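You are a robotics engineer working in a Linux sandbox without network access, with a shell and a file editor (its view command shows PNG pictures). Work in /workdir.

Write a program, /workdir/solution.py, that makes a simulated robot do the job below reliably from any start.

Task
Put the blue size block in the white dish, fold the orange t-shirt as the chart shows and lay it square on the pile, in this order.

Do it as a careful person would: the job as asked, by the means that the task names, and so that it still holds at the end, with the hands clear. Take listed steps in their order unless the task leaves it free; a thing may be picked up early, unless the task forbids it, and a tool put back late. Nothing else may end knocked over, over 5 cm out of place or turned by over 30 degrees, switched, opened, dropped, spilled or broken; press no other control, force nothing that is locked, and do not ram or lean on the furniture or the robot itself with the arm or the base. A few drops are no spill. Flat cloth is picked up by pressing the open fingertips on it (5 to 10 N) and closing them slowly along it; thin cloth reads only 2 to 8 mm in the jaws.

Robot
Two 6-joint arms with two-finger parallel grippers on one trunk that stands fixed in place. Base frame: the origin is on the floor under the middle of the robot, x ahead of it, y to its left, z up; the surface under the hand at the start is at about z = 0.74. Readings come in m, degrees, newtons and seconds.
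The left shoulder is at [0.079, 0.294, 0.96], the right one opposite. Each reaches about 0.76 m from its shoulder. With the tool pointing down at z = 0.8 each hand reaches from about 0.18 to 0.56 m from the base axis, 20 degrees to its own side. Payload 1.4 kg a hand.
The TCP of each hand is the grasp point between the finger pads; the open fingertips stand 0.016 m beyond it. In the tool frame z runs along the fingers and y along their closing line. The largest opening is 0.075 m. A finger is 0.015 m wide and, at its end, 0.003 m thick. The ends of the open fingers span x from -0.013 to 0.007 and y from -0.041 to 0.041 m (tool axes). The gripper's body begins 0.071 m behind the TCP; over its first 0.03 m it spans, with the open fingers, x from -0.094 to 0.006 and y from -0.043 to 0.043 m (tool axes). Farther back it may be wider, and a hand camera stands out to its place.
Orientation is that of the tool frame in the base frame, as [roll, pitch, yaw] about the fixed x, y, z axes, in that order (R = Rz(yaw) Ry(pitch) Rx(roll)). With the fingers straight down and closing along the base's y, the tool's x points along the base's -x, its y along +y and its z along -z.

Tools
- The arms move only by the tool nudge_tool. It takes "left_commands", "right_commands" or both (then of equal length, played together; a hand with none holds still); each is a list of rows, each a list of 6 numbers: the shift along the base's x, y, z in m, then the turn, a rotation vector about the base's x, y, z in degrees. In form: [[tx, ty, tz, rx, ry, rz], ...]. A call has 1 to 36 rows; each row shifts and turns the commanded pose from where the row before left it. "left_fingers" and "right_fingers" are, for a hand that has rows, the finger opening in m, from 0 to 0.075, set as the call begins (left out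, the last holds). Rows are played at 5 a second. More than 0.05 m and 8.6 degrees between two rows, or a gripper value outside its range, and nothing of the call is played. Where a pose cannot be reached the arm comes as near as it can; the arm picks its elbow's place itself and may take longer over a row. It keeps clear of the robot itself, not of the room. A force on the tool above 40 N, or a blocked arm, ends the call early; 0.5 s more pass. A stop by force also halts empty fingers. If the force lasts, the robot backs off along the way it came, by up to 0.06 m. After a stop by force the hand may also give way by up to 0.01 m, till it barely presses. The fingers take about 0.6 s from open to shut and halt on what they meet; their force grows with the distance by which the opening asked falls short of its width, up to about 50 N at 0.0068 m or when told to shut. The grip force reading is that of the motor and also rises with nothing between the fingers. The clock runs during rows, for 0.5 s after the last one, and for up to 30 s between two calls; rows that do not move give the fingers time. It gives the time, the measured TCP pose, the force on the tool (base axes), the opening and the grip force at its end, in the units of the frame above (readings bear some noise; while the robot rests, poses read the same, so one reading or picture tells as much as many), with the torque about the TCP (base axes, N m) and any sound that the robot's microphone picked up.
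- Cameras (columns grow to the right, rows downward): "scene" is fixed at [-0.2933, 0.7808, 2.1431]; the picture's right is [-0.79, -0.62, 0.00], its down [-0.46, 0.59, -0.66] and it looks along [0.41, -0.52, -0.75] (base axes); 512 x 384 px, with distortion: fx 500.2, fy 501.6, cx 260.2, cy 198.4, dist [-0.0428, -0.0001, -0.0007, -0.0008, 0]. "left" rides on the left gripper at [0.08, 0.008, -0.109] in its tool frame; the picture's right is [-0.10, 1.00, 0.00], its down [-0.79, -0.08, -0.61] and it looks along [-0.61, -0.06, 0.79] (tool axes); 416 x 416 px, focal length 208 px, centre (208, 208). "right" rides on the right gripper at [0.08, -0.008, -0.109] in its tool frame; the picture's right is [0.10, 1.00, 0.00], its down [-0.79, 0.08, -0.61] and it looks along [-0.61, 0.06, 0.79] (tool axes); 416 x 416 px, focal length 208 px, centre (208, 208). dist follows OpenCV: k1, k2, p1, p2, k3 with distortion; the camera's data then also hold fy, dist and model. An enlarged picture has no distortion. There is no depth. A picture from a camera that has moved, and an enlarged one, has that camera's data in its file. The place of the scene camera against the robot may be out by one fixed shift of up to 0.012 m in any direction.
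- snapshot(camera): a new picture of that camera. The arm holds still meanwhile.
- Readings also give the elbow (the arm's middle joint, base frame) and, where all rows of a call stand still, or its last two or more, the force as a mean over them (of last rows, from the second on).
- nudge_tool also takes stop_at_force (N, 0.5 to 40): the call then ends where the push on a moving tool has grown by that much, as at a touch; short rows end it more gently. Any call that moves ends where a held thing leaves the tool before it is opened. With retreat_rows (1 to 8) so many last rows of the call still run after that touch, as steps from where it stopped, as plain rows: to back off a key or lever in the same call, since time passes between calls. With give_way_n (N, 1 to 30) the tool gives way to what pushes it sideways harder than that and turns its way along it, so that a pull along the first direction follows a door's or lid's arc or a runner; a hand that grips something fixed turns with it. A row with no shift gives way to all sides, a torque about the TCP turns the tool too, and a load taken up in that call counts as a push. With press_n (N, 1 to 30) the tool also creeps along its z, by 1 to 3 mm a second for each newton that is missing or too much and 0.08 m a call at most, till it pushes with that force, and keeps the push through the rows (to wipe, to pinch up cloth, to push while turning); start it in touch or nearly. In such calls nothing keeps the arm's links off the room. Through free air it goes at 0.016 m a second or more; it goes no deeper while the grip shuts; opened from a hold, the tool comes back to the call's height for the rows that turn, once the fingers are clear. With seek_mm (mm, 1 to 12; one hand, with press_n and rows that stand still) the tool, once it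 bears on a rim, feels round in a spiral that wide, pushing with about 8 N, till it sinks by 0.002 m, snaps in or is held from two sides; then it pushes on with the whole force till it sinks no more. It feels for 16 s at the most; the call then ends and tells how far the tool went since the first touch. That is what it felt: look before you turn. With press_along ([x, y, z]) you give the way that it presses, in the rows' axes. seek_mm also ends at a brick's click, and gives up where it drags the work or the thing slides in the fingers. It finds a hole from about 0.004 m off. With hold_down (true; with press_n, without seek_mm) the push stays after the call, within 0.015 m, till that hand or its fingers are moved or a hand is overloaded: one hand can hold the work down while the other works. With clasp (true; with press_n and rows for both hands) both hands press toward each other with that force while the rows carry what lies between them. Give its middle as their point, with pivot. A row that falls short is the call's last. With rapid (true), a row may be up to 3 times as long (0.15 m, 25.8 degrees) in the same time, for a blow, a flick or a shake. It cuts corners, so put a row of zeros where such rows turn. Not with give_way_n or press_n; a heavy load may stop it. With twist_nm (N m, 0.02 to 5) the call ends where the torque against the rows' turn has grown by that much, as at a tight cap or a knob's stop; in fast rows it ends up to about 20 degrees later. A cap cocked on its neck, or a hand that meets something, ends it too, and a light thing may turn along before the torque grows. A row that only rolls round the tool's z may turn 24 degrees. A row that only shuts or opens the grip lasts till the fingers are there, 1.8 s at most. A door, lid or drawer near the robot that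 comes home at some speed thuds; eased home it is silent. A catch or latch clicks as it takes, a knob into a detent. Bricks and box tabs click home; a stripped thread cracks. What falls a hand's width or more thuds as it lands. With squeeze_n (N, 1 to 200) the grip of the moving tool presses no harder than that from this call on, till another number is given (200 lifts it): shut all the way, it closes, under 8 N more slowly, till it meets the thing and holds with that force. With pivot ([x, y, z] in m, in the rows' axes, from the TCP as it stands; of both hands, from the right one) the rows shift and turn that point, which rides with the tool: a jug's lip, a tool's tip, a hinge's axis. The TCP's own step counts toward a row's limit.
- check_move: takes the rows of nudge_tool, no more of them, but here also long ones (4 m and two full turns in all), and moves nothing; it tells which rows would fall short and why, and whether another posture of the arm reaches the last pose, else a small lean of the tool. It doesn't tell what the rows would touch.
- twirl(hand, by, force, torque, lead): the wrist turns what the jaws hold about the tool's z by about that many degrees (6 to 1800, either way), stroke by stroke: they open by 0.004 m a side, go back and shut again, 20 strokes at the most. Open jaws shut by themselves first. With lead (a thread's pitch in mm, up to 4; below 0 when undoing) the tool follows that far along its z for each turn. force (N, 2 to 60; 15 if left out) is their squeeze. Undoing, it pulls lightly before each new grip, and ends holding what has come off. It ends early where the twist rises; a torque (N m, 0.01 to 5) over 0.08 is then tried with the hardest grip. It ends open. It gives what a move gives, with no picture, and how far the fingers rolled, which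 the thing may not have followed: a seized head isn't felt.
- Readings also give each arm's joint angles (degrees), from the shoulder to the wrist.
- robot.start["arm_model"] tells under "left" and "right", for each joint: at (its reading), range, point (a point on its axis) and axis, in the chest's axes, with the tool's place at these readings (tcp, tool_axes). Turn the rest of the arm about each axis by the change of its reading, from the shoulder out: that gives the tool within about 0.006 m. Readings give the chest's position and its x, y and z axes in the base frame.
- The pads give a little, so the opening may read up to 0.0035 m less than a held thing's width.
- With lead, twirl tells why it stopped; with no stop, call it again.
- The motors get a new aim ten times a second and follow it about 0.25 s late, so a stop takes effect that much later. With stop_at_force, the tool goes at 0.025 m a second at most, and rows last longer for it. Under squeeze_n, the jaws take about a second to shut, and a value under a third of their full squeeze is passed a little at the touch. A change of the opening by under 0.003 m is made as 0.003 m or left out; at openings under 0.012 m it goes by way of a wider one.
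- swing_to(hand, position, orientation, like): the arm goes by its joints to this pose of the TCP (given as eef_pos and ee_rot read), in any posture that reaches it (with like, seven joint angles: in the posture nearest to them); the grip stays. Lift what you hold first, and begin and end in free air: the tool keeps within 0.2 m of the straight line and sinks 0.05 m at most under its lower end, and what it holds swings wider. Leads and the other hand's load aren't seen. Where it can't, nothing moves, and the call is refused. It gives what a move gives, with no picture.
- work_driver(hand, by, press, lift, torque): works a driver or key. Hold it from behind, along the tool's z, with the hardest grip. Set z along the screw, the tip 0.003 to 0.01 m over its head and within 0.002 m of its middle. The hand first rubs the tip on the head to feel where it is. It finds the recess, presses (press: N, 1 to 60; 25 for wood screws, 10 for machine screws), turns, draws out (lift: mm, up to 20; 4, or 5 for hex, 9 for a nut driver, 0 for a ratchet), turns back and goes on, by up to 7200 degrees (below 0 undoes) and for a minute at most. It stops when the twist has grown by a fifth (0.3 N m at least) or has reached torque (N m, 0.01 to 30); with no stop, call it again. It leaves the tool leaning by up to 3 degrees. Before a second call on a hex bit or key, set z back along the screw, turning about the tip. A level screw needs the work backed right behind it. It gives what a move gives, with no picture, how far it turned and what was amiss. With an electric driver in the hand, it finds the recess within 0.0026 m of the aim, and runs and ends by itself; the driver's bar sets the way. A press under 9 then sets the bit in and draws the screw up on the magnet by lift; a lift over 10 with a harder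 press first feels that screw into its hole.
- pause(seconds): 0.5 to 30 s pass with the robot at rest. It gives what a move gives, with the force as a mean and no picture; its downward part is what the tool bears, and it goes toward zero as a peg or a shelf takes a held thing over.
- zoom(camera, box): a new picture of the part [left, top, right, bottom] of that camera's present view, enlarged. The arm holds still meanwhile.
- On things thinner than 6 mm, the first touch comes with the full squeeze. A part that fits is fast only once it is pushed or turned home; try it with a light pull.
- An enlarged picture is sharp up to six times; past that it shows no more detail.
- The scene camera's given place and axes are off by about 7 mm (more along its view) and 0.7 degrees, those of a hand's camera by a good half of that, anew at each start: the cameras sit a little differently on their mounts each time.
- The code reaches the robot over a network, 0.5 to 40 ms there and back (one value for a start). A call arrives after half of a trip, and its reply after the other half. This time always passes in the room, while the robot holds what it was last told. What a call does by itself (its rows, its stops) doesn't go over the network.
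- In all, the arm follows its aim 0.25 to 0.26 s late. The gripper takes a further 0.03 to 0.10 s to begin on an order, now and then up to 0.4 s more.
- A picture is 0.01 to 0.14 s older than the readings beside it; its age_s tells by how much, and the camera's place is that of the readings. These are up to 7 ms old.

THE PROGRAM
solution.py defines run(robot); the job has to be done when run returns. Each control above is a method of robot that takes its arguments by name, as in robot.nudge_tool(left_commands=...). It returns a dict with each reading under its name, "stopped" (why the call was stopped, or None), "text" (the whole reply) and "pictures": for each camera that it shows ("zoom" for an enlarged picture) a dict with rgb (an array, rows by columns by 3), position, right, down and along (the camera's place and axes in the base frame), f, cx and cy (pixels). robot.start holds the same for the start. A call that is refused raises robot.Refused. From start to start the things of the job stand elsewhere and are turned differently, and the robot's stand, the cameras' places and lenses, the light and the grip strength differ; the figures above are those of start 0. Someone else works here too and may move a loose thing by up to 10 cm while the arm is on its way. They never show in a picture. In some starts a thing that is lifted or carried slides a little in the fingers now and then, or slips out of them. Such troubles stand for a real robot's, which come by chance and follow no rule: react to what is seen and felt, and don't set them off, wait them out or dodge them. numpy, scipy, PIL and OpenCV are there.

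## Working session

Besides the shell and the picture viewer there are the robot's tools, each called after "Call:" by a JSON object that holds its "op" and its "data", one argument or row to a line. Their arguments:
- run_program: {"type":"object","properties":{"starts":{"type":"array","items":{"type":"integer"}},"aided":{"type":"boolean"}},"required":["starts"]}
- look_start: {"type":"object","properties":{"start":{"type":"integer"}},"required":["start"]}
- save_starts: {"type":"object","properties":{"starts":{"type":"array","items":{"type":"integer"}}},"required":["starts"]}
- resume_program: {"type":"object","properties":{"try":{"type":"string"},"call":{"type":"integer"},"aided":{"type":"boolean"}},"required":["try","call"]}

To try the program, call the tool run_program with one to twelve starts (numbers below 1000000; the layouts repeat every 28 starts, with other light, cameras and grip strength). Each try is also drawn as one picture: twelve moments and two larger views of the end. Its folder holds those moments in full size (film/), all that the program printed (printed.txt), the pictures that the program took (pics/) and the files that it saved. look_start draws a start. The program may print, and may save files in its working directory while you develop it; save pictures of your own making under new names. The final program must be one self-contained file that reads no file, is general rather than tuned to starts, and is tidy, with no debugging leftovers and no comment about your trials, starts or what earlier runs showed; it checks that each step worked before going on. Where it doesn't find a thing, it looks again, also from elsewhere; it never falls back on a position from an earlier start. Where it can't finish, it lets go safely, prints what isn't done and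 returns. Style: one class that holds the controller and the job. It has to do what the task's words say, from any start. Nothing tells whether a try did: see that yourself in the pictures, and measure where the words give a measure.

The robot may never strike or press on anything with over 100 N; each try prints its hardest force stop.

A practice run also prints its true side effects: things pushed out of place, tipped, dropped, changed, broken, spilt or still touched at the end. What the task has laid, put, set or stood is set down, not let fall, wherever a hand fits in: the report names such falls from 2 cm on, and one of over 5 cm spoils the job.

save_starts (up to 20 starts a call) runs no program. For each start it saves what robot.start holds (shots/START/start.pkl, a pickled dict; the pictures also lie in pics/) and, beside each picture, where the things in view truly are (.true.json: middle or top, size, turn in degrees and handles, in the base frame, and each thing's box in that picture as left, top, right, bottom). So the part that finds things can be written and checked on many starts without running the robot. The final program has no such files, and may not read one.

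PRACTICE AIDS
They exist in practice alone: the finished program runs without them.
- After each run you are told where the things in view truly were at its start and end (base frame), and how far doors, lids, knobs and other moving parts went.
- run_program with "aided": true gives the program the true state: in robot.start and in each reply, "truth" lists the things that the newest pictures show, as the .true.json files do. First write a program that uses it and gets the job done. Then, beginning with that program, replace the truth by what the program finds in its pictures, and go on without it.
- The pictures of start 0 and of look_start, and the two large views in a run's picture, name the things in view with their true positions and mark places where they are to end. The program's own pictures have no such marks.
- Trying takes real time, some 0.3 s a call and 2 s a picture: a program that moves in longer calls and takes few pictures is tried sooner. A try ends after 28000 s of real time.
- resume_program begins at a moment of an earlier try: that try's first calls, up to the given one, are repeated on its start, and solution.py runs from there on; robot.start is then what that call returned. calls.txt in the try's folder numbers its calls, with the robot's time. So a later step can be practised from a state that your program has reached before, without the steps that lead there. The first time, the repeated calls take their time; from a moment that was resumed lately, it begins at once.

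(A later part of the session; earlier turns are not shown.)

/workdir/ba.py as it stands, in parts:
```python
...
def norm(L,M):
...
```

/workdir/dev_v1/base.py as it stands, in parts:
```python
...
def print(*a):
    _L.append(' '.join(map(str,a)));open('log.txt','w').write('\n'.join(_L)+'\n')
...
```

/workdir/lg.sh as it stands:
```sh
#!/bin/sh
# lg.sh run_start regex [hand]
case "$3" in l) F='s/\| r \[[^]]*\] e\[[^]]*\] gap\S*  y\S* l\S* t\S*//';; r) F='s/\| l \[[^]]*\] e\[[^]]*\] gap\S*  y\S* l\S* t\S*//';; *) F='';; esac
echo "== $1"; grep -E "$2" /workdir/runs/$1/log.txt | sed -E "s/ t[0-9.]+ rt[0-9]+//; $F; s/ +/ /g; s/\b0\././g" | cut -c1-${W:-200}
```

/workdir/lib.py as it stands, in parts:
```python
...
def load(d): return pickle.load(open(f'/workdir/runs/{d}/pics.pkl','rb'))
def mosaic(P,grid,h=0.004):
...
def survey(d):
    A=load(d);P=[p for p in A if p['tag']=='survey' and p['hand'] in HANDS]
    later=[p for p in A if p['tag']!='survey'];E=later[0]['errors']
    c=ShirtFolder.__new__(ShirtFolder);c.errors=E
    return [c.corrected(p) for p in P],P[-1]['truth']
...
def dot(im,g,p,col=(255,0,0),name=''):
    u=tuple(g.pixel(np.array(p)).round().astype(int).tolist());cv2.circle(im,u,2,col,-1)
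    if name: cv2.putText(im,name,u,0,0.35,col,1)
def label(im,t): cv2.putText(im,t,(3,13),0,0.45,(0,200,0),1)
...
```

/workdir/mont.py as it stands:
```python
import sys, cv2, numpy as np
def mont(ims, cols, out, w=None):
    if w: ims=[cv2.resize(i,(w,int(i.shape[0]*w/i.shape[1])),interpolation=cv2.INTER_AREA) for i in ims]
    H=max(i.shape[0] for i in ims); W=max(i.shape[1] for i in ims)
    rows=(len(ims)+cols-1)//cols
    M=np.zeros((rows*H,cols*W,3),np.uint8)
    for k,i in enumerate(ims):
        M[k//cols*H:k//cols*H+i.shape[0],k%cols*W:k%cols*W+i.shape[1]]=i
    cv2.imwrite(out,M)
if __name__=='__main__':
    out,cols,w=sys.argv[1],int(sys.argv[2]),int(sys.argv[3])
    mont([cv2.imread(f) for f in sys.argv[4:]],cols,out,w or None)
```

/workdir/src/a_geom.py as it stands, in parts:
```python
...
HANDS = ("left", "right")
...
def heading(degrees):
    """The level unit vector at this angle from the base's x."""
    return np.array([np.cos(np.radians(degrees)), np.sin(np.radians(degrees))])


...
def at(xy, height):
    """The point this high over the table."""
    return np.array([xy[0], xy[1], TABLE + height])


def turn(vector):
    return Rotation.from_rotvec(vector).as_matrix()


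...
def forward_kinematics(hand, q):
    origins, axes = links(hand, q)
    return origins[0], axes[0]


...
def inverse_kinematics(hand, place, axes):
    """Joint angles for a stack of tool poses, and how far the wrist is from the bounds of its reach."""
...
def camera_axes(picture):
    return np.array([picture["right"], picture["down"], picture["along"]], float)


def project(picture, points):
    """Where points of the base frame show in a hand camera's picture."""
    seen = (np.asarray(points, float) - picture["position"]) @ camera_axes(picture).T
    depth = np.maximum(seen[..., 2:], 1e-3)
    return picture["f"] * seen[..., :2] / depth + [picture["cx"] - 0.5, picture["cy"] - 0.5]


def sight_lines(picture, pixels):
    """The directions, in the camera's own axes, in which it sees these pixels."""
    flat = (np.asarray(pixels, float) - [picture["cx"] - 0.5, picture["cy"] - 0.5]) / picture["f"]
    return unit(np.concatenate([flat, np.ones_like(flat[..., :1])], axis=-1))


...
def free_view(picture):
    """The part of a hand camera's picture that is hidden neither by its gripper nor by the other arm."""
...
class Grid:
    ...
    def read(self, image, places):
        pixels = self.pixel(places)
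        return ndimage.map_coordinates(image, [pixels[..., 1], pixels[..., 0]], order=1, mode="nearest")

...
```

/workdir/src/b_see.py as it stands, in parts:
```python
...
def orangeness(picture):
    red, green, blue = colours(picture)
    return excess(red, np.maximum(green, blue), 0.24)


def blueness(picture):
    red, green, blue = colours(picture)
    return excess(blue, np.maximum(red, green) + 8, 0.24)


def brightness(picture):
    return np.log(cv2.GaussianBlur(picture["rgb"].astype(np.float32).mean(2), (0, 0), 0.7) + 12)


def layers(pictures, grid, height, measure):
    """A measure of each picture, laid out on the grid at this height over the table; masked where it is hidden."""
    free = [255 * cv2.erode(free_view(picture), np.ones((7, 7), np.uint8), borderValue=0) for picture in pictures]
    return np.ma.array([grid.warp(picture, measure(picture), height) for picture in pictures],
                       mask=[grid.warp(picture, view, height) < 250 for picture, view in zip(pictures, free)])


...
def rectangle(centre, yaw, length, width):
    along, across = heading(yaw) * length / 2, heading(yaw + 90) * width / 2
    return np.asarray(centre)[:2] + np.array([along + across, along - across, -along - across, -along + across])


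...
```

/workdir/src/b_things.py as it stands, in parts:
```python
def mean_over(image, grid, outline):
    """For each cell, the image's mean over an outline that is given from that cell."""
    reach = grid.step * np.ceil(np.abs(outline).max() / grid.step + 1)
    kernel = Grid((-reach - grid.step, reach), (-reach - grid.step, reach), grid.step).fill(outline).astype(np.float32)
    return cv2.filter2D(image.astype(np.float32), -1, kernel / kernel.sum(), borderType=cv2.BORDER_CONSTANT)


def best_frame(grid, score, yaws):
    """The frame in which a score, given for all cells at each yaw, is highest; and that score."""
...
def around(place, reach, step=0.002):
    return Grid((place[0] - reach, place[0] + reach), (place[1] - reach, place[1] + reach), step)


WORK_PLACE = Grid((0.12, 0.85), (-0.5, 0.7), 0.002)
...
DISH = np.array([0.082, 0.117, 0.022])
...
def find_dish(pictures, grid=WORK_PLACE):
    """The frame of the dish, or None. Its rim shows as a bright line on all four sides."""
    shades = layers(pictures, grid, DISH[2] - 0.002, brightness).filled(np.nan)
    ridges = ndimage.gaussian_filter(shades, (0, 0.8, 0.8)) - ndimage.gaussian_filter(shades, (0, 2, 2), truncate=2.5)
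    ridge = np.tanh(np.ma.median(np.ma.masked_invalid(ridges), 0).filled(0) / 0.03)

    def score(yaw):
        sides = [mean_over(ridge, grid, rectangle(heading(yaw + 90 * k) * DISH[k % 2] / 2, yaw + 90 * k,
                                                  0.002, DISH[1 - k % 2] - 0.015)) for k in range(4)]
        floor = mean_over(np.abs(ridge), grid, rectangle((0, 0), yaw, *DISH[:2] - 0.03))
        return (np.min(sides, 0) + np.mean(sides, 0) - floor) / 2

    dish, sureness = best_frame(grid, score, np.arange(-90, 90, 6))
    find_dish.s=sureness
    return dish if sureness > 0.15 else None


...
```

View /workdir/v/a.png

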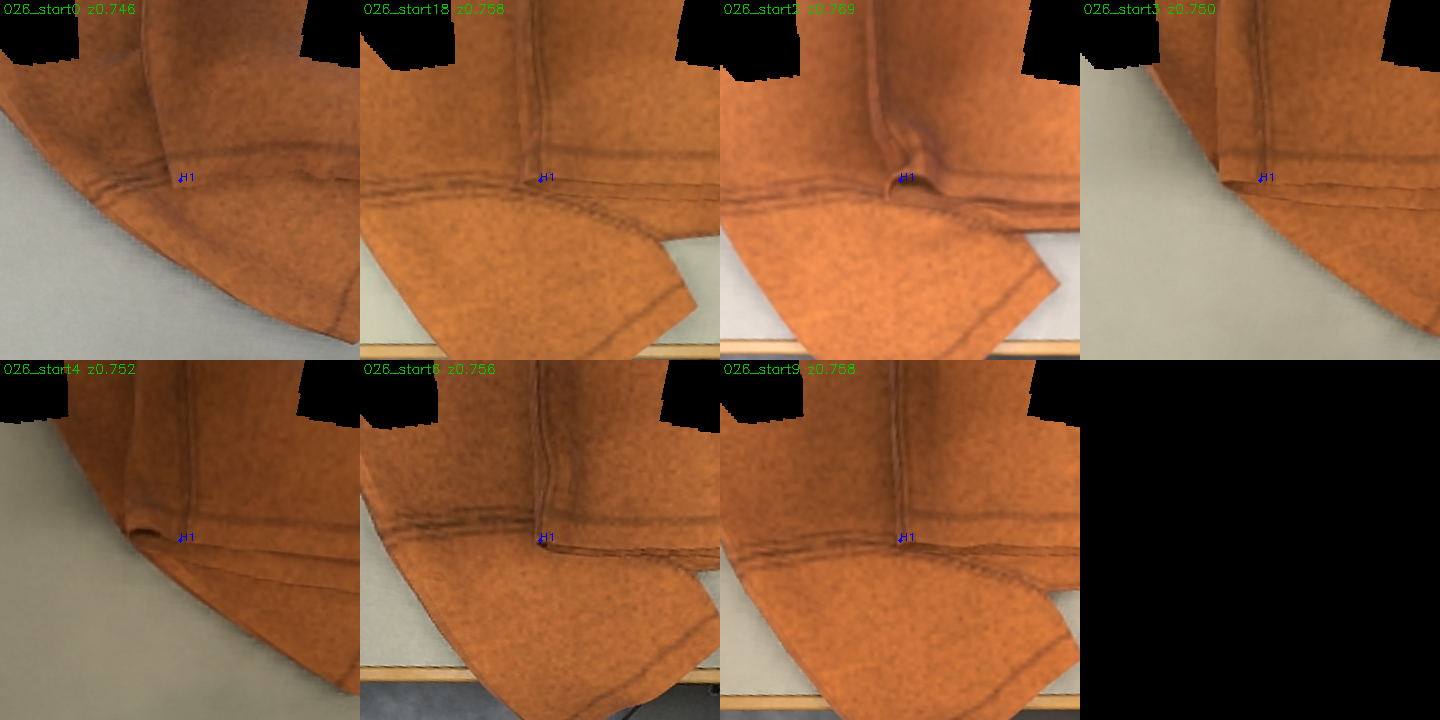

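```bash
cd /workdir && W=260 ./lg.sh 026_start7 " (pick|put|block) " r | head -14; python3 - <<'E'
from lib import *
A=load('026_start7')
for p in A[16:24]:
    if p['hand'] in HANDS:
        g=p['given'];pl,ax=forward_kinematics(p['hand'],p['joints'])
        print(p['tag'],p['hand'],p['call'],g.get('age_s'),np.degrees(p['joints']).round(1),'mount',ax.T@(np.array(g['position'])-pl),ax.T@np.array(g['along']))
E
sed -n 28,36p runs/026_start7/calls.txt | cut -c1-200
```

```text
== 026_start7
#25 pick | r [ .347 -.191 .879] e[-2 0 -1] gap75.1 y6 l20 t0 
#28 pick | r [ .353 -.19 .789] e[0 2 2] gap75.1 y6 l20 t-0 
#29 pick | r [ .354 -.19 .789] e[0 1 1] gap59.2 y6 l20 t-0 
#30 pick | r [ .351 -.192 .858] e[-2 0 -3] gap59.2 y6 l20 t-0 
#31 put | r [ .591 -.321 .853] e[-6 2 -6] gap59.2 y-23 l21 t0 
#33 put | r [ .585 -.417 .861] e[0 1 1] gap59.2 y-76 l24 t7 
#35 put | r [ .584 -.417 .859] e[-1 1 0] gap59.2 y-76 l24 t7 
#37 put | r [ .251 -.019 .856] e[-5 -5 -4] gap59.2 y0 l20 t-1 
#39 put | r [.239 .041 .86 ] e[-1 -1 1] gap59.2 y-0 l20 t-0 
#41 put | r [.254 .048 .753] e[-1 0 5] gap59.2 y3 l-5 t0 
#42 put | r [.255 .047 .845] e[ 0 -1 -4] gap75.1 y1 l20 t-0 
#43 block | r [.138 .088 .958] e[-1 0 -2] gap75.1 y-0 l-5 t3 
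#45 block | r [.08 .031 .961] e[0 0 0] gap75.1 y-1 l0 t5 out of reach right hand out of reach, approached as far as the arm can: row 3 (row 3: the arm would meet the robot's body; short by .014 m and 2.0 degrees)
pick right 26 0.019 [ 20.3   5.3 119.4  40.6  95.1  15.7] mount [ 0.078 -0.007 -0.109] [-0.61  0.06  0.79]
pick left 27 0.045 [-18.6   8.7  84.7  84.   89.  -20.5] mount [ 0.08   0.008 -0.108] [-0.609 -0.058  0.791]
put right 32 0.023 [-1.2 61.  38.7 65.  97.7 22.1] mount [ 0.078 -0.006 -0.11 ] [-0.61   0.063  0.79 ]
put right 34 0.017 [ -9.8  60.4  38.4  69.1 109.2  66.7] mount [ 0.08  -0.006 -0.109] [-0.608  0.059  0.791]
put left 36 0.034 [ 25.   30.2  59.5  83.9  89.  -27. ] mount [ 0.08   0.008 -0.109] [-0.608 -0.058  0.791]
put right 38 0.038 [ 56.2  16.  111.6  46.  107.3  56.4] mount [ 0.078 -0.007 -0.109] [-0.609  0.062  0.791]
put right 40 0.033 [ 62.7  24.7  98.3  52.  108.2  63.3] mount [ 0.078 -0.007 -0.11 ] [-0.61   0.061  0.79 ]
block right 44 0.023 [67.7 29.8 69.8 83.6 84.9 69.7] mount [ 0.079 -0.007 -0.11 ] [-0.609  0.061  0.791]
28 44.1 s nudge_tool
29 45.5 s nudge_tool
30 46.8 s nudge_tool
31 49.0 s nudge_tool
32 49.0 s snapshot
33 51.9 s nudge_tool
34 51.9 s snapshot
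35 55.2 s nudge_tool
36 55.2 s snapshot
```

```bash
cd /workdir && python3 - <<'E'
from lib import *
ims=[]
for d,calls in (('026_start7',(32,34)),('026_start1',None),('026_start3',None)):
    A=load(d);S=[p for p in A if p['tag']=='survey'][-1]['truth']
    for p in [p for p in A if p['tag']=='put' and p['hand']=='right'][:2 if calls else 1]:
        im=np.ascontiguousarray(p['rgb'][...,::-1])
        for T,col in ((S,(0,255,0)),(p['truth'],(0,0,255))):
            k=[k for k in T if 'dish' in k][0];t=T[k];c=t.get('centre') or t.get('top')
            q=project(p,[at(xy,0.02) for xy in rectangle(c,t['yaw'],0.12,0.085)]);cv2.polylines(im,[q.astype(np.int32)],True,col,1)
            print(d,p['call'],k,c,t['yaw'])
        label(im,f"{d} {p['call']}");ims.append(im)
mont(ims,4,'v/a.png')
E
```

```text
026_start7 32 white dish_top [0.622, -0.335, 0.744] -112.0
026_start7 32 white dish_top [0.622, -0.335, 0.744] -112.0
026_start7 34 white dish_top [0.622, -0.335, 0.744] -112.0
026_start7 34 white dish_top [0.622, -0.335, 0.744] -112.0
026_start1 32 white dish_top [0.55, -0.18, 0.744] -90.0
026_start1 32 white dish_top [0.55, -0.18, 0.744] -90.0
026_start3 42 white dish_top [0.587, -0.16, 0.744] -79.0
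026_start3 42 white dish_top [0.587, -0.16, 0.744] -79.0
```

View /workdir/v/a.png

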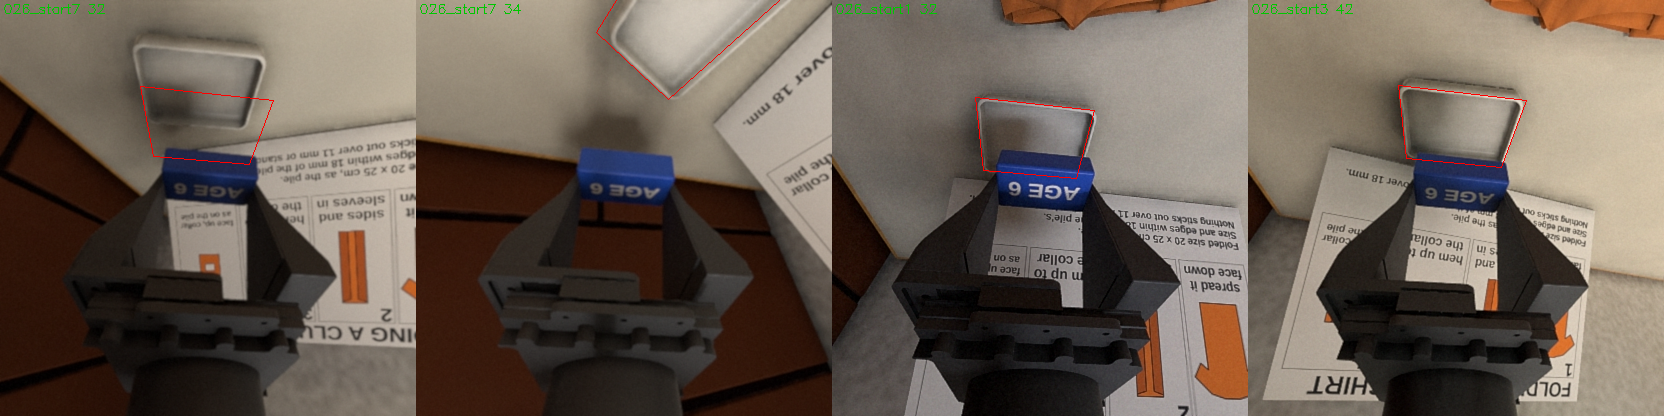

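```bash
cd /workdir && python3 - <<'E'
from lib import *
S=pickle.load(open('runs/026_start7/states.pkl','rb'));A=load('026_start7')
for p in A[16:22]:
    h=p['hand'];st=S[p['call']]['state'];pl,ax=st['commanded'][h]
    q,_=inverse_kinematics(h,pl,ax);print(p['call'],h,np.degrees(q-p['joints']).round(1))
p=A[18]
t=[v for k,v in p['truth'].items() if 'dish' in k][0]
C=np.array([at(xy,0.02) for xy in rectangle(t['top'],t['yaw'],0.12,0.085)]);print(project(p,C))
obs=np.array([(266,55),(134,36),(148,127),(250,128)],float)
pr=project(p,C);order=[np.argmin(np.linalg.norm(obs+[8,40]-u,axis=1)) for u in pr]
def f(x):
    R=turn(x[3:]);r,d,a=(R@camera_axes(p).T).T
    return np.r_[(project(dict(p,position=p['position']+x[:3],right=r,down=d,along=a),C)-obs[order]).ravel(),x*[20,20,20,5,5,5]]
r=least_squares(f,np.zeros(6));print(r.x[:3],np.degrees(r.x[3:]),r.fun[:8])
E
ls runs/026_start7/pics | sed -n 17,22p; cat runs/026_start7/pics/$(ls runs/026_start7/pics | grep 032 | grep json | head -1) | head -c 700
```

```text
26 right [-0.2 -0.  -0.3  0.  -0.  -0.3]
27 left [ 0.3 -0.2 -0.1 -0.  -0.1  0.3]
32 right [-0.2 -0.7  0.1 -1.3 -0.1 -0. ]
34 right [-0.2 -0.1  0.3 -0.3  0.  -0. ]
36 left [ 0.1  0.2 -0.2  0.1  0.1 -0.2]
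38 right [-0.2  0.3 -1.4  0.3 -0.1  0. ]
[[153.76  156.291]
 [140.534  86.735]
 [273.939 100.359]
 [249.78  164.332]]
[ 0.028 -0.02   0.04 ] [4.591 1.38  0.608] [ 0.297 -1.929  0.451  2.442  2.462 -3.2   -4.34   2.862]
009_right.json
009_right.png
012_left.json
012_left.png
013_right.json
013_right.pngcat: runs/026_start7/pics/: Is a directory
```

```bash
cd /workdir && ls runs/026_start7/pics | head -40 | tr '\n' ' '; python3 - <<'E'
from lib import *
A=load('026_start7')
p=A[18];print({k:v for k,v in p['given'].items()});print([v for k,v in p['truth'].items() if 'dish' in k]);print(p['position'],p['along'])
p=A[19];print([v for k,v in p['truth'].items() if 'dish' in k])
print(np.degrees(p['errors']['right'][:6]),p['errors']['right'][6:])
E
cat runs/026_start7/printed.txt | head
```

```text
000_left.json 000_left.png 000_right.json 000_right.png 000_scene.json 000_scene.png 002_left.json 002_left.png 003_right.json 003_right.png 005_left.json 005_left.png 006_right.json 006_right.png 008_left.json 008_left.png 009_right.json 009_right.png 012_left.json 012_left.png 013_right.json 013_right.png 015_left.json 015_left.png 016_right.json 016_right.png 019_left.json 019_left.png 020_right.json 020_right.png 022_left.json 022_left.png 023_right.json 023_right.png 025_left.json 025_left.png 026_right.json 026_right.png 029_right.json 029_right.png {'position': array([ 0.487, -0.277,  0.945]), 'right': array([ 0.326,  0.944, -0.047]), 'down': array([ 0.559, -0.152,  0.815]), 'along': array([ 0.763, -0.292, -0.577]), 'f': 207.7, 'cx': 208.0, 'cy': 208.0, 'age_s': 0.023}
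[{'name': 'white dish', 'top': [0.622, -0.335, 0.744], 'size': [0.11, 0.076], 'yaw': -112.0}, {'name': 'white dish', 'centre': [0.622, -0.335, 0.751], 'size': [0.12, 0.085, 0.022], 'yaw': -112.0, 'tilt': 0, 'foot_top_z': [0.74, 0.762]}]
[ 0.481 -0.283  0.943] [ 0.816 -0.269 -0.512]
[{'name': 'white dish', 'top': [0.622, -0.335, 0.744], 'size': [0.11, 0.076], 'yaw': -112.0}, {'name': 'white dish', 'centre': [0.622, -0.335, 0.751], 'size': [0.12, 0.085, 0.022], 'yaw': -112.0, 'tilt': 0, 'foot_top_z': [0.74, 0.762]}]
[-0.389  0.163 -0.245 -4.531 -0.368 -2.439] [-0.003 -0.001  0.    -0.001 -0.004 -0.001]
<run_path>.Trouble: the block is not in the dish
```

```bash
cd /workdir && python3 - <<'E'
from lib import *
A=load('026_start7');P,T=survey('026_start7');P=P+[A[16],A[19],A[20]]
sift=cv2.SIFT_create(contrastThreshold=0.02)
def feat(p): return sift.detectAndCompute(cv2.resize(cv2.cvtColor(p['rgb'],cv2.COLOR_RGB2GRAY),None,fx=2,fy=2),cv2.resize(free_view(p),None,fx=2,fy=2))
F=[feat(p) for p in P]
for target in (18,19):
    p=A[target];k,d=feat(p);L=[];U=[];O=[]
    for q,(k2,d2) in zip(P,F):
        if q['call']==p['call']: continue
        for m,n in cv2.BFMatcher().knnMatch(d,d2,k=2):
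            if m.distance<0.7*n.distance:
                U.append(sight_lines(p,np.array(k[m.queryIdx].pt)/2));L.append(sight_lines(q,np.array(k2[m.trainIdx].pt)/2)@camera_axes(q));O.append(q['position'])
    U,L,O=map(np.array,(U,L,O))
    def f(x):
        a=U@camera_axes(p)@turn(x[3:]).T;b=O-p['position']-x[:3]
        return np.r_[208*(np.cross(a,L)*b).sum(1)/np.sqrt((np.cross(a,b)**2).sum(1)+(np.cross(L,b)**2).sum(1)),x*[20,20,20,5,5,5]]
    x=np.zeros(6)
    for s in (20,5,1.5): x=least_squares(f,x,loss='cauchy',f_scale=s).x
    print(len(U),x[:3],np.degrees(x[3:]),(np.abs(f(x)[:-6])<1.5).sum(),(np.abs(f(0*x)[:-6])<1.5).sum())
E
```

```text
307 [ 0.061 -0.025 -0.005] [ 4.144 -1.777  4.708] 143 7
103 [ 1.213 -3.366  0.39 ] [ 13.029 -80.627 -58.763] 20 12
```

View /workdir/runs/026_start7/film.png

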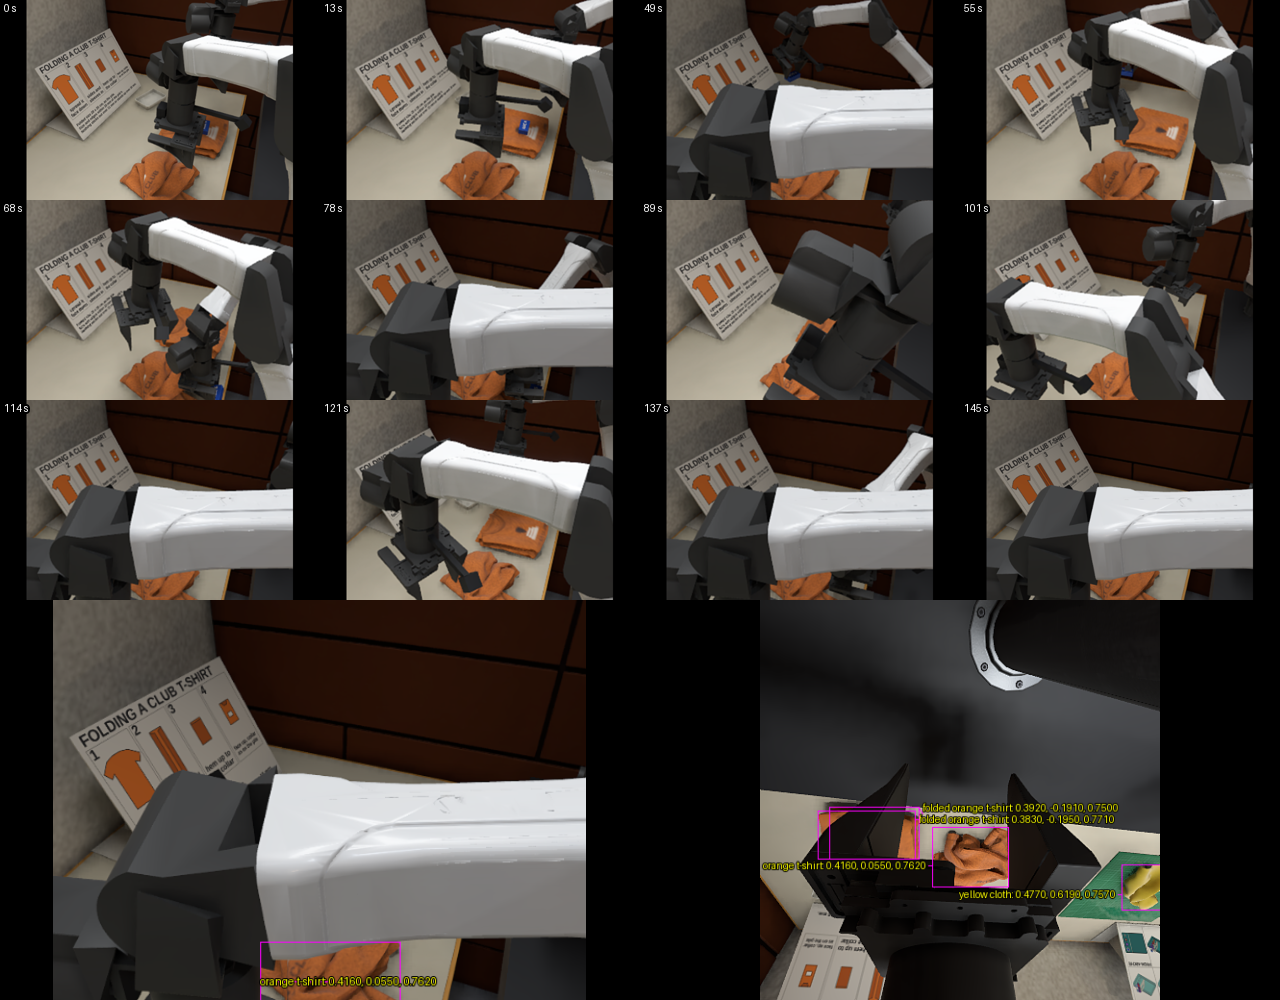

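```bash
cd /workdir && python3 - <<'E'
import re
s=open('src/b_things.py').read()
s=s.replace('''    shades = layers(pictures, grid, DISH[2] - 0.002, brightness).filled(np.nan)
''','''    def beside_block(picture):
        return np.where(ndimage.binary_dilation(blueness(picture) > 0.5, iterations=3), np.nan, brightness(picture))

    shades = layers(pictures, grid, DISH[2] - 0.002, beside_block).filled(np.nan)
''')
open('src/b_things.py','w').write(s)
E
python3 - <<'E'
from lib import *
done=set();out=[]
def err(F,T):
    t=[v for k,v in T.items() if 'dish' in k][0];c=t.get('centre') or t.get('top')
    return '%.2f %s'%(find_dish.s,None if F is None else ((F.origin-c[:2])*1000).round().astype(int)),c
for d in sorted(glob.glob('runs/026_*')):
    A=load(d[5:]);P,T=survey(d[5:]);e,c=err(find_dish(P),T);row=[d[5:],e]
    put=[p for p in A if p['tag']=='put' and p['hand']=='right'][:1];row+=['put',err(find_dish(put,around(c,0.2)),T)[0]]
    B=[p for p in A if p['tag']=='block' and p['hand']=='right'][:2];row+=['after',err(find_dish(B,around(c,0.2)),T)[0]]
    find_dish(P,around((0.4,0.2),0.2));row+=['false %.2f'%find_dish.s]
    find_dish(put,around((c[0]+0.25,c[1]),0.2));row+=['%.2f'%find_dish.s]
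    find_dish(B,around((c[0]-0.25,c[1]),0.2));row+=['%.2f'%find_dish.s]
    print(*row)
E
```

```text
026_start0 0.59 [-8 -1] put 0.19 [0 0] after 0.38 [-26  -2] false 0.15 0.16 0.13
026_start1 0.67 [0 4] put 0.16 [0 2] after 0.15 [104 -62] false 0.15 0.06 0.11
026_start18 0.42 [-6  3] put 0.43 [6 6] after 0.42 [2 8] false 0.17 0.17 0.10
026_start2 0.34 [-8  5] put 0.69 [-4  0] after 0.36 [-4  6] false 0.13 0.15 0.11
026_start3 0.58 [-3  2] put 0.22 [-2  0] after 0.55 [-2  0] false 0.16 0.13 0.14
026_start4 0.57 [-6 -2] put 0.19 [-2 -4] after 0.39 [-4 -2] false 0.14 0.13 0.14
026_start5 0.64 [-4  3] put 0.12 None after 0.62 [-4  4] false 0.13 0.12 0.13
026_start6 0.49 [-5  1] put 0.49 [-20  -6] after 0.40 [-4  0] false 0.16 0.11 0.12
026_start7 0.33 [-6  5] put 0.12 None after 0.14 None false 0.18 0.12 0.11
026_start9 0.32 [-6  1] put 0.21 [ 2 -2] after 0.33 [-24  -2] false 0.19 0.11 0.17
```

```bash
cd /workdir && python3 - <<'E'
from lib import *
ims=[]
for d in sorted(glob.glob('runs/026_*')):
    A=load(d[5:]);P,T=survey(d[5:]);t=[v for k,v in T.items() if 'dish' in k][0];c=t.get('centre') or t.get('top');g=around(c,0.09,0.001)
    put=[p for p in A if p['tag']=='put' and p['hand']=='right'][:1];B=[p for p in A if p['tag']=='block' and p['hand']=='right'][:2]
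    for Q in (P,put,B[:1]):
        im=mosaic(Q,g,0.02);label(im,d[9:])
        for q in rectangle(c,t['yaw'],0.12,0.085): dot(im,g,q,(0,0,255))
        ims.append(im)
mont(ims,9,'v/a.png')
E
```

```text
(no output)
```

View /workdir/v/a.png

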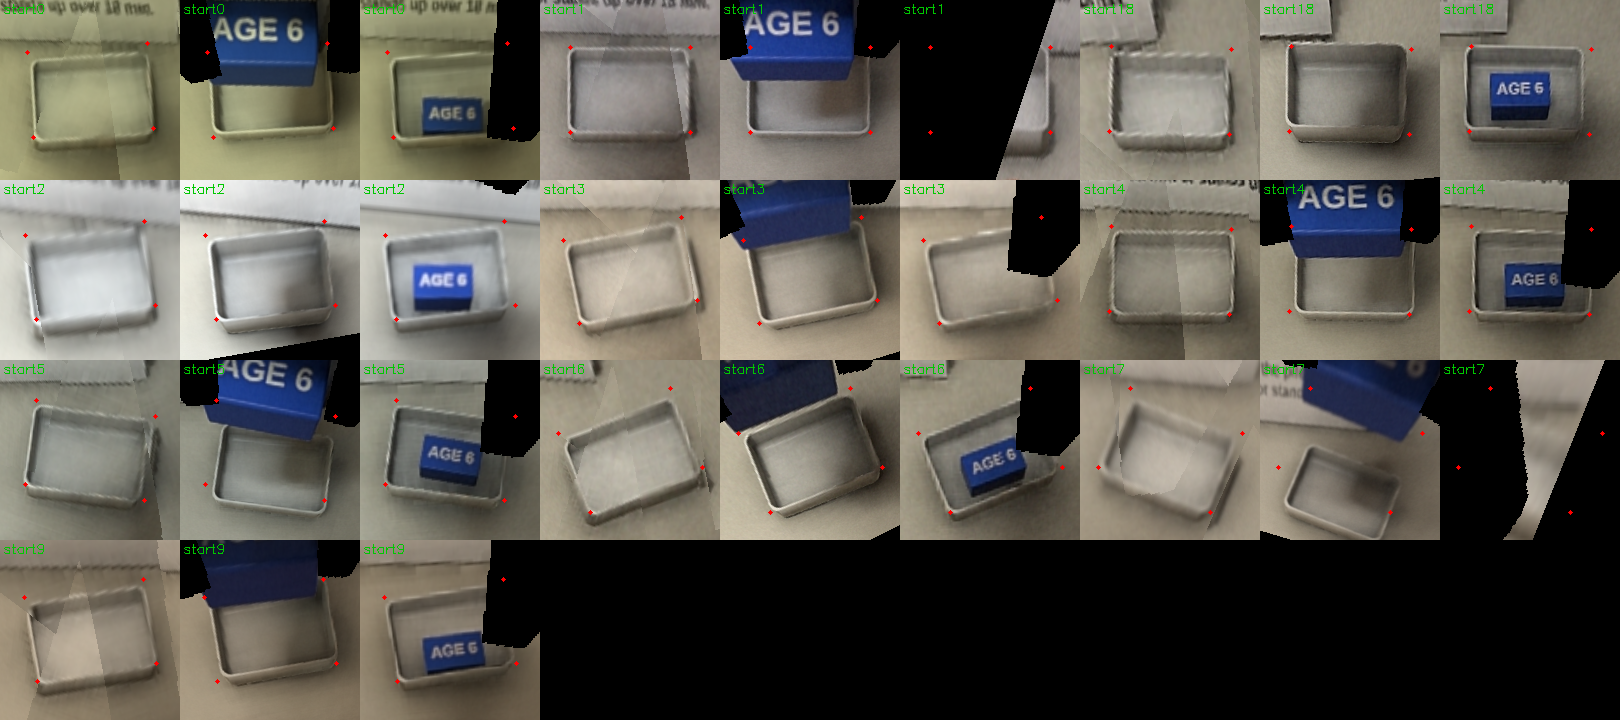

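```bash
cd /workdir && for s in 0 1 2 3 4 5 6 7 9 18; do W=260 ./lg.sh 026_start$s " put " r | sed -n 2p; done; python3 - <<'E'
from lib import *
for d in sorted(glob.glob('runs/026_*')):
    A=load(d[5:]);S=pickle.load(open(d+'/states.pkl','rb'));p=[p for p in A if p['tag']=='put' and p['hand']=='right'][0]
    pl,ax=S[p['call']]['state']['commanded']['right'];q,_=inverse_kinematics('right',pl,ax)
    print(d,p['given']['age_s'],np.degrees(p['joints']).round(0),np.degrees(q-p['joints']).round(1),round(S[p['call']]['time']-S[p['call']-2]['time'],2))
E
```

```text
#31 put | r [ .541 -.214 .859] e[-2 -1 -1] gap59.8 y3 l5 t-0 
#31 put | r [ .529 -.174 .86 ] e[-1 2 0] gap59.1 y0 l5 t0 
#31 put | r [ .665 -.179 .864] e[-1 0 4] gap58.9 y4 l36 t0 
#41 put | r [ .565 -.164 .859] e[1 0 0] gap59.0 y11 l15 t-0 
#31 put | r [ .534 -.221 .862] e[-1 3 1] gap59.2 y0 l8 t1 
#31 put | r [ .516 -.16 .861] e[0 2 1] gap59.7 y-8 l7 t0 
#31 put | r [ .597 -.22 .86 ] e[-2 0 0] gap59.1 y21 l19 t-0 
#31 put | r [ .591 -.321 .853] e[-6 2 -6] gap59.2 y-23 l21 t0 
#31 put | r [ .597 -.213 .854] e[-3 0 -6] gap58.8 y7 l17 t-0 
#31 put | r [ .67 -.202 .854] e[-4 -1 -7] gap58.9 y-0 l34 t-0 
runs/026_start0 0.108 [10. 58. 41. 72. 91.  8.] [ 0.   1.1 -2.3  1.3 -0.2 -0. ] 2.4
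runs/026_start1 0.052 [15. 59. 39. 75. 93. 17.] [-0.2  0.1 -0.4  0.2  0.   0. ] 2.2
runs/026_start18 0.015 [11. 61. 42. 41. 99.  9.] [-0.1  0.  -1.  -0.1 -0.5 -0.2] 2.4
runs/026_start2 0.017 [12. 62. 39. 44. 92.  4.] [-0.1  0.7 -0.5 -0.  -0.1 -0.3] 2.2
runs/026_start3 0.113 [16. 59. 39. 66. 94.  4.] [-0.1  0.  -0.2  0.3 -0.4 -0.6] 1.8
runs/026_start4 0.055 [ 9. 58. 40. 75. 91.  7.] [-0.3  0.9 -1.3  0.9  0.3  0.1] 2.2
runs/026_start5 0.019 [15. 60. 37. 79. 93. 28.] [-0.2 -1.2  2.6 -1.7 -0.1 -0.1] 2.0
runs/026_start6 0.042 [ 8. 58. 42. 60. 86. -8.] [-0.1  1.5 -3.   1.7 -0.5 -0.2] 2.2
runs/026_start7 0.023 [-1. 61. 39. 65. 98. 22.] [-0.2 -0.7  0.1 -1.3 -0.1 -0. ] 2.2
runs/026_start9 0.092 [ 9. 59. 40. 61. 90.  5.] [-0.1 -0.  -1.2  0.4 -0.4 -0.3] 2.2
```

```bash
cd /workdir && cat > t5.py <<'E'
from lib import *
def find_dish(pictures, grid=WORK_PLACE):
    def beside_block(picture):
        return np.where(ndimage.binary_dilation(blueness(picture) > 0.5, iterations=3), np.nan, brightness(picture))

    def ridges(height):
        shades = layers(pictures, grid, height, beside_block).filled(np.nan)
        lines = ndimage.gaussian_filter(shades, (0, 0.8, 0.8)) - ndimage.gaussian_filter(shades, (0, 2, 2), truncate=2.5)
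        return np.tanh(np.ma.median(np.ma.masked_invalid(lines), 0).filled(0) / TH)

    rim, foot = ridges(H), ridges(0)

    def score(yaw):
        def side(k, inset=0):
            return rectangle(heading(yaw + 90 * k) * (DISH[k % 2] / 2 - inset), yaw + 90 * k, 0.002, DISH[1 - k % 2] - CUT)
        sides = [mean_over(rim, grid, side(k)) for k in range(4)]
        inside = [mean_over(rim, grid, side(k,0.005)) for k in range(4)]
        if W2: sides=[a-W2*b for a,b in zip(sides,inside)]
        floor = mean_over(np.abs(rim), grid, rectangle((0, 0), yaw, *DISH[:2] - 0.03))
        return (np.min(sides, 0) + np.mean(sides, 0) - floor - W * mean_over(foot, grid, side(2,-OUT))) / 2

    dish, sureness = best_frame(grid, score, np.arange(-90, 90, 6))
    return dish,sureness
D=[]
for d in sorted(glob.glob('runs/026_*')):
    A=load(d[5:]);P,T=survey(d[5:]);t=[v for k,v in T.items() if 'dish' in k][0];c=np.array(t.get('centre') or t.get('top'))[:2]
    put=[p for p in A if p['tag']=='put' and p['hand']=='right'][:1];B=[p for p in A if p['tag']=='block' and p['hand']=='right'][:2]
    D.append((d[14:],c,P,put,B))
for H,TH,W,OUT,CUT,W2 in eval(sys.argv[1]):
    print(H,TH,W,OUT,CUT,W2)
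    for name,k in (('survey',2),('put',3),('after',4)):
        print(' ',name,*['%s:%.2f(%d,%d)'%(d[0],s,*((F.origin-d[1])*1000)) for d in D for F,s in [find_dish(d[k],around(d[1],0.12))] if not(k>2 and d[0] in('1','7'))])
    print('  false',*['%.2f'%find_dish(d[2],around((0.4,0.2),0.15))[1] for d in D],*['%.2f'%find_dish(d[4],around(d[1]-[0.23,0],0.15))[1] for d in D])
E
python3 t5.py "[(0.02,0.03,0.7,0.002,0.015,0),(0.02,0.06,0.7,0.002,0.008,0),(0.02,0.06,0.7,0.002,0.008,0.5)]"
```

```text
0.02 0.03 0.7 0.002 0.015 0
  survey 0:0.54(-8,0) 1:0.86(2,4) 18:0.53(-2,4) 2:0.36(-4,4) 3:0.73(-2,1) 4:0.58(-4,-2) 5:0.80(-2,1) 6:0.72(-4,0) 7:0.47(-4,2) 9:0.54(-2,0)
  put 0:0.49(2,0) 18:0.66(6,6) 2:1.01(-4,0) 3:0.55(0,0) 4:0.50(0,-4) 5:0.42(-14,0) 6:0.48(-2,0) 9:0.51(4,-2)
  after 0:0.34(-26,-2) 18:0.62(6,8) 2:0.53(0,6) 3:0.71(-2,0) 4:0.56(0,-2) 5:0.68(-2,3) 6:0.63(-2,1) 9:0.41(-2,1)
  false 0.21 0.25 0.47 0.48 0.21 0.24 0.26 0.32 0.23 0.29 0.46 0.34 0.39 0.29 0.32 0.35 0.38 0.39 0.33 0.29
0.02 0.06 0.7 0.002 0.008 0
  survey 0:0.36(-6,0) 1:0.61(2,4) 18:0.34(0,4) 2:0.24(0,6) 3:0.44(-2,1) 4:0.37(-4,-2) 5:0.45(-2,1) 6:0.50(-4,0) 7:0.27(-2,2) 9:0.37(-2,0)
  put 0:0.43(2,0) 18:0.59(6,6) 2:0.78(-4,0) 3:0.50(0,0) 4:0.46(0,-4) 5:0.40(-14,0) 6:0.48(-2,0) 9:0.47(4,-2)
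  after 0:0.31(-6,0) 18:0.51(6,8) 2:0.44(0,6) 3:0.52(-2,0) 4:0.48(0,-2) 5:0.58(-2,3) 6:0.49(-2,1) 9:0.30(-2,1)
  false 0.12 0.14 0.42 0.42 0.12 0.14 0.16 0.23 0.13 0.20 0.49 0.28 0.42 0.22 0.21 0.26 0.32 0.41 0.26 0.20
0.02 0.06 0.7 0.002 0.008 0.5
  survey 0:0.30(-8,0) 1:0.58(2,4) 18:0.29(0,4) 2:0.23(2,6) 3:0.37(-2,1) 4:0.35(-4,-2) 5:0.40(-2,1) 6:0.49(-4,0) 7:0.23(6,-22) 9:0.27(-2,0)
  put 0:0.51(2,0) 18:0.77(6,6) 2:0.95(-4,0) 3:0.58(0,0) 4:0.52(0,-4) 5:0.37(-14,-2) 6:0.56(-2,0) 9:0.55(4,-2)
  after 0:0.39(-6,0) 18:0.60(4,8) 2:0.42(-2,6) 3:0.60(-2,0) 4:0.54(0,0) 5:0.66(-2,3) 6:0.57(-2,1) 9:0.37(-2,0)
  false 0.10 0.08 0.40 0.39 0.11 0.13 0.16 0.18 0.13 0.22 0.38 0.31 0.38 0.24 0.20 0.28 0.30 0.36 0.27 0.24
```

```bash
cd /workdir && python3 - <<'E'
s=open('t5.py').read()
s=s.replace("ndimage.binary_dilation(blueness(picture) > 0.5, iterations=3)","ndimage.binary_dilation(blueness(picture) + orangeness(picture) > 0.6, iterations=3)")
s=s.replace("return (np.min(sides, 0) + np.mean(sides, 0) - floor - W * mean_over(foot, grid, side(2,-OUT))) / 2","return np.min(sides, 0) + np.mean(sides, 0) * (1 - W * mean_over(foot, grid, side(2,-OUT))) - floor")
open('t5.py','w').write(s)
E
python3 t5.py "[(0.02,0.04,1.5,0.002,0.008,0),(0.02,0.04,1.5,0.002,0.008,0.3)]"
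```

```text
0.02 0.04 1.5 0.002 0.008 0
  survey 0:0.95(-6,0) 1:1.70(2,4) 18:0.89(-2,4) 2:0.47(-4,6) 3:1.23(-2,1) 4:0.98(-4,-2) 5:1.27(-2,1) 6:1.41(-4,0) 7:0.70(-4,4) 9:0.85(-2,0)
  put 0:0.91(2,0) 18:1.46(6,6) 2:2.22(-4,0) 3:1.06(-2,0) 4:0.93(0,-4) 5:0.82(-14,0) 6:1.15(-2,0) 9:1.06(4,-2)
  after 0:0.73(-6,0) 18:1.31(4,8) 2:0.98(0,6) 3:1.45(-2,0) 4:1.16(-2,-2) 5:1.66(-2,3) 6:1.28(-2,1) 9:0.73(-2,0)
  false 0.05 0.05 0.28 0.32 0.05 0.04 0.05 0.04 0.04 0.03 0.17 0.50 0.14 0.06 0.09 0.08 0.07 0.13 0.03 0.06
0.02 0.04 1.5 0.002 0.008 0.3
  survey 0:0.81(-8,0) 1:1.66(2,4) 18:0.79(-2,4) 2:0.36(-4,4) 3:1.07(-2,1) 4:0.94(-4,-2) 5:1.14(-2,1) 6:1.38(-4,0) 7:0.54(-4,4) 9:0.67(-4,0)
  put 0:1.13(2,0) 18:1.86(6,6) 2:2.57(-4,0) 3:1.34(-2,0) 4:1.13(0,-4) 5:0.66(-14,0) 6:1.43(-2,0) 9:1.32(4,-2)
  after 0:0.85(-6,0) 18:1.55(4,6) 2:1.07(0,6) 3:1.60(-2,0) 4:1.26(-2,-2) 5:1.82(-2,3) 6:1.47(-2,1) 9:0.86(-2,0)
  false 0.05 0.04 0.22 0.24 0.05 0.03 0.05 0.03 0.04 0.03 0.17 0.44 0.13 0.06 0.09 0.10 0.09 0.13 0.03 0.08
```

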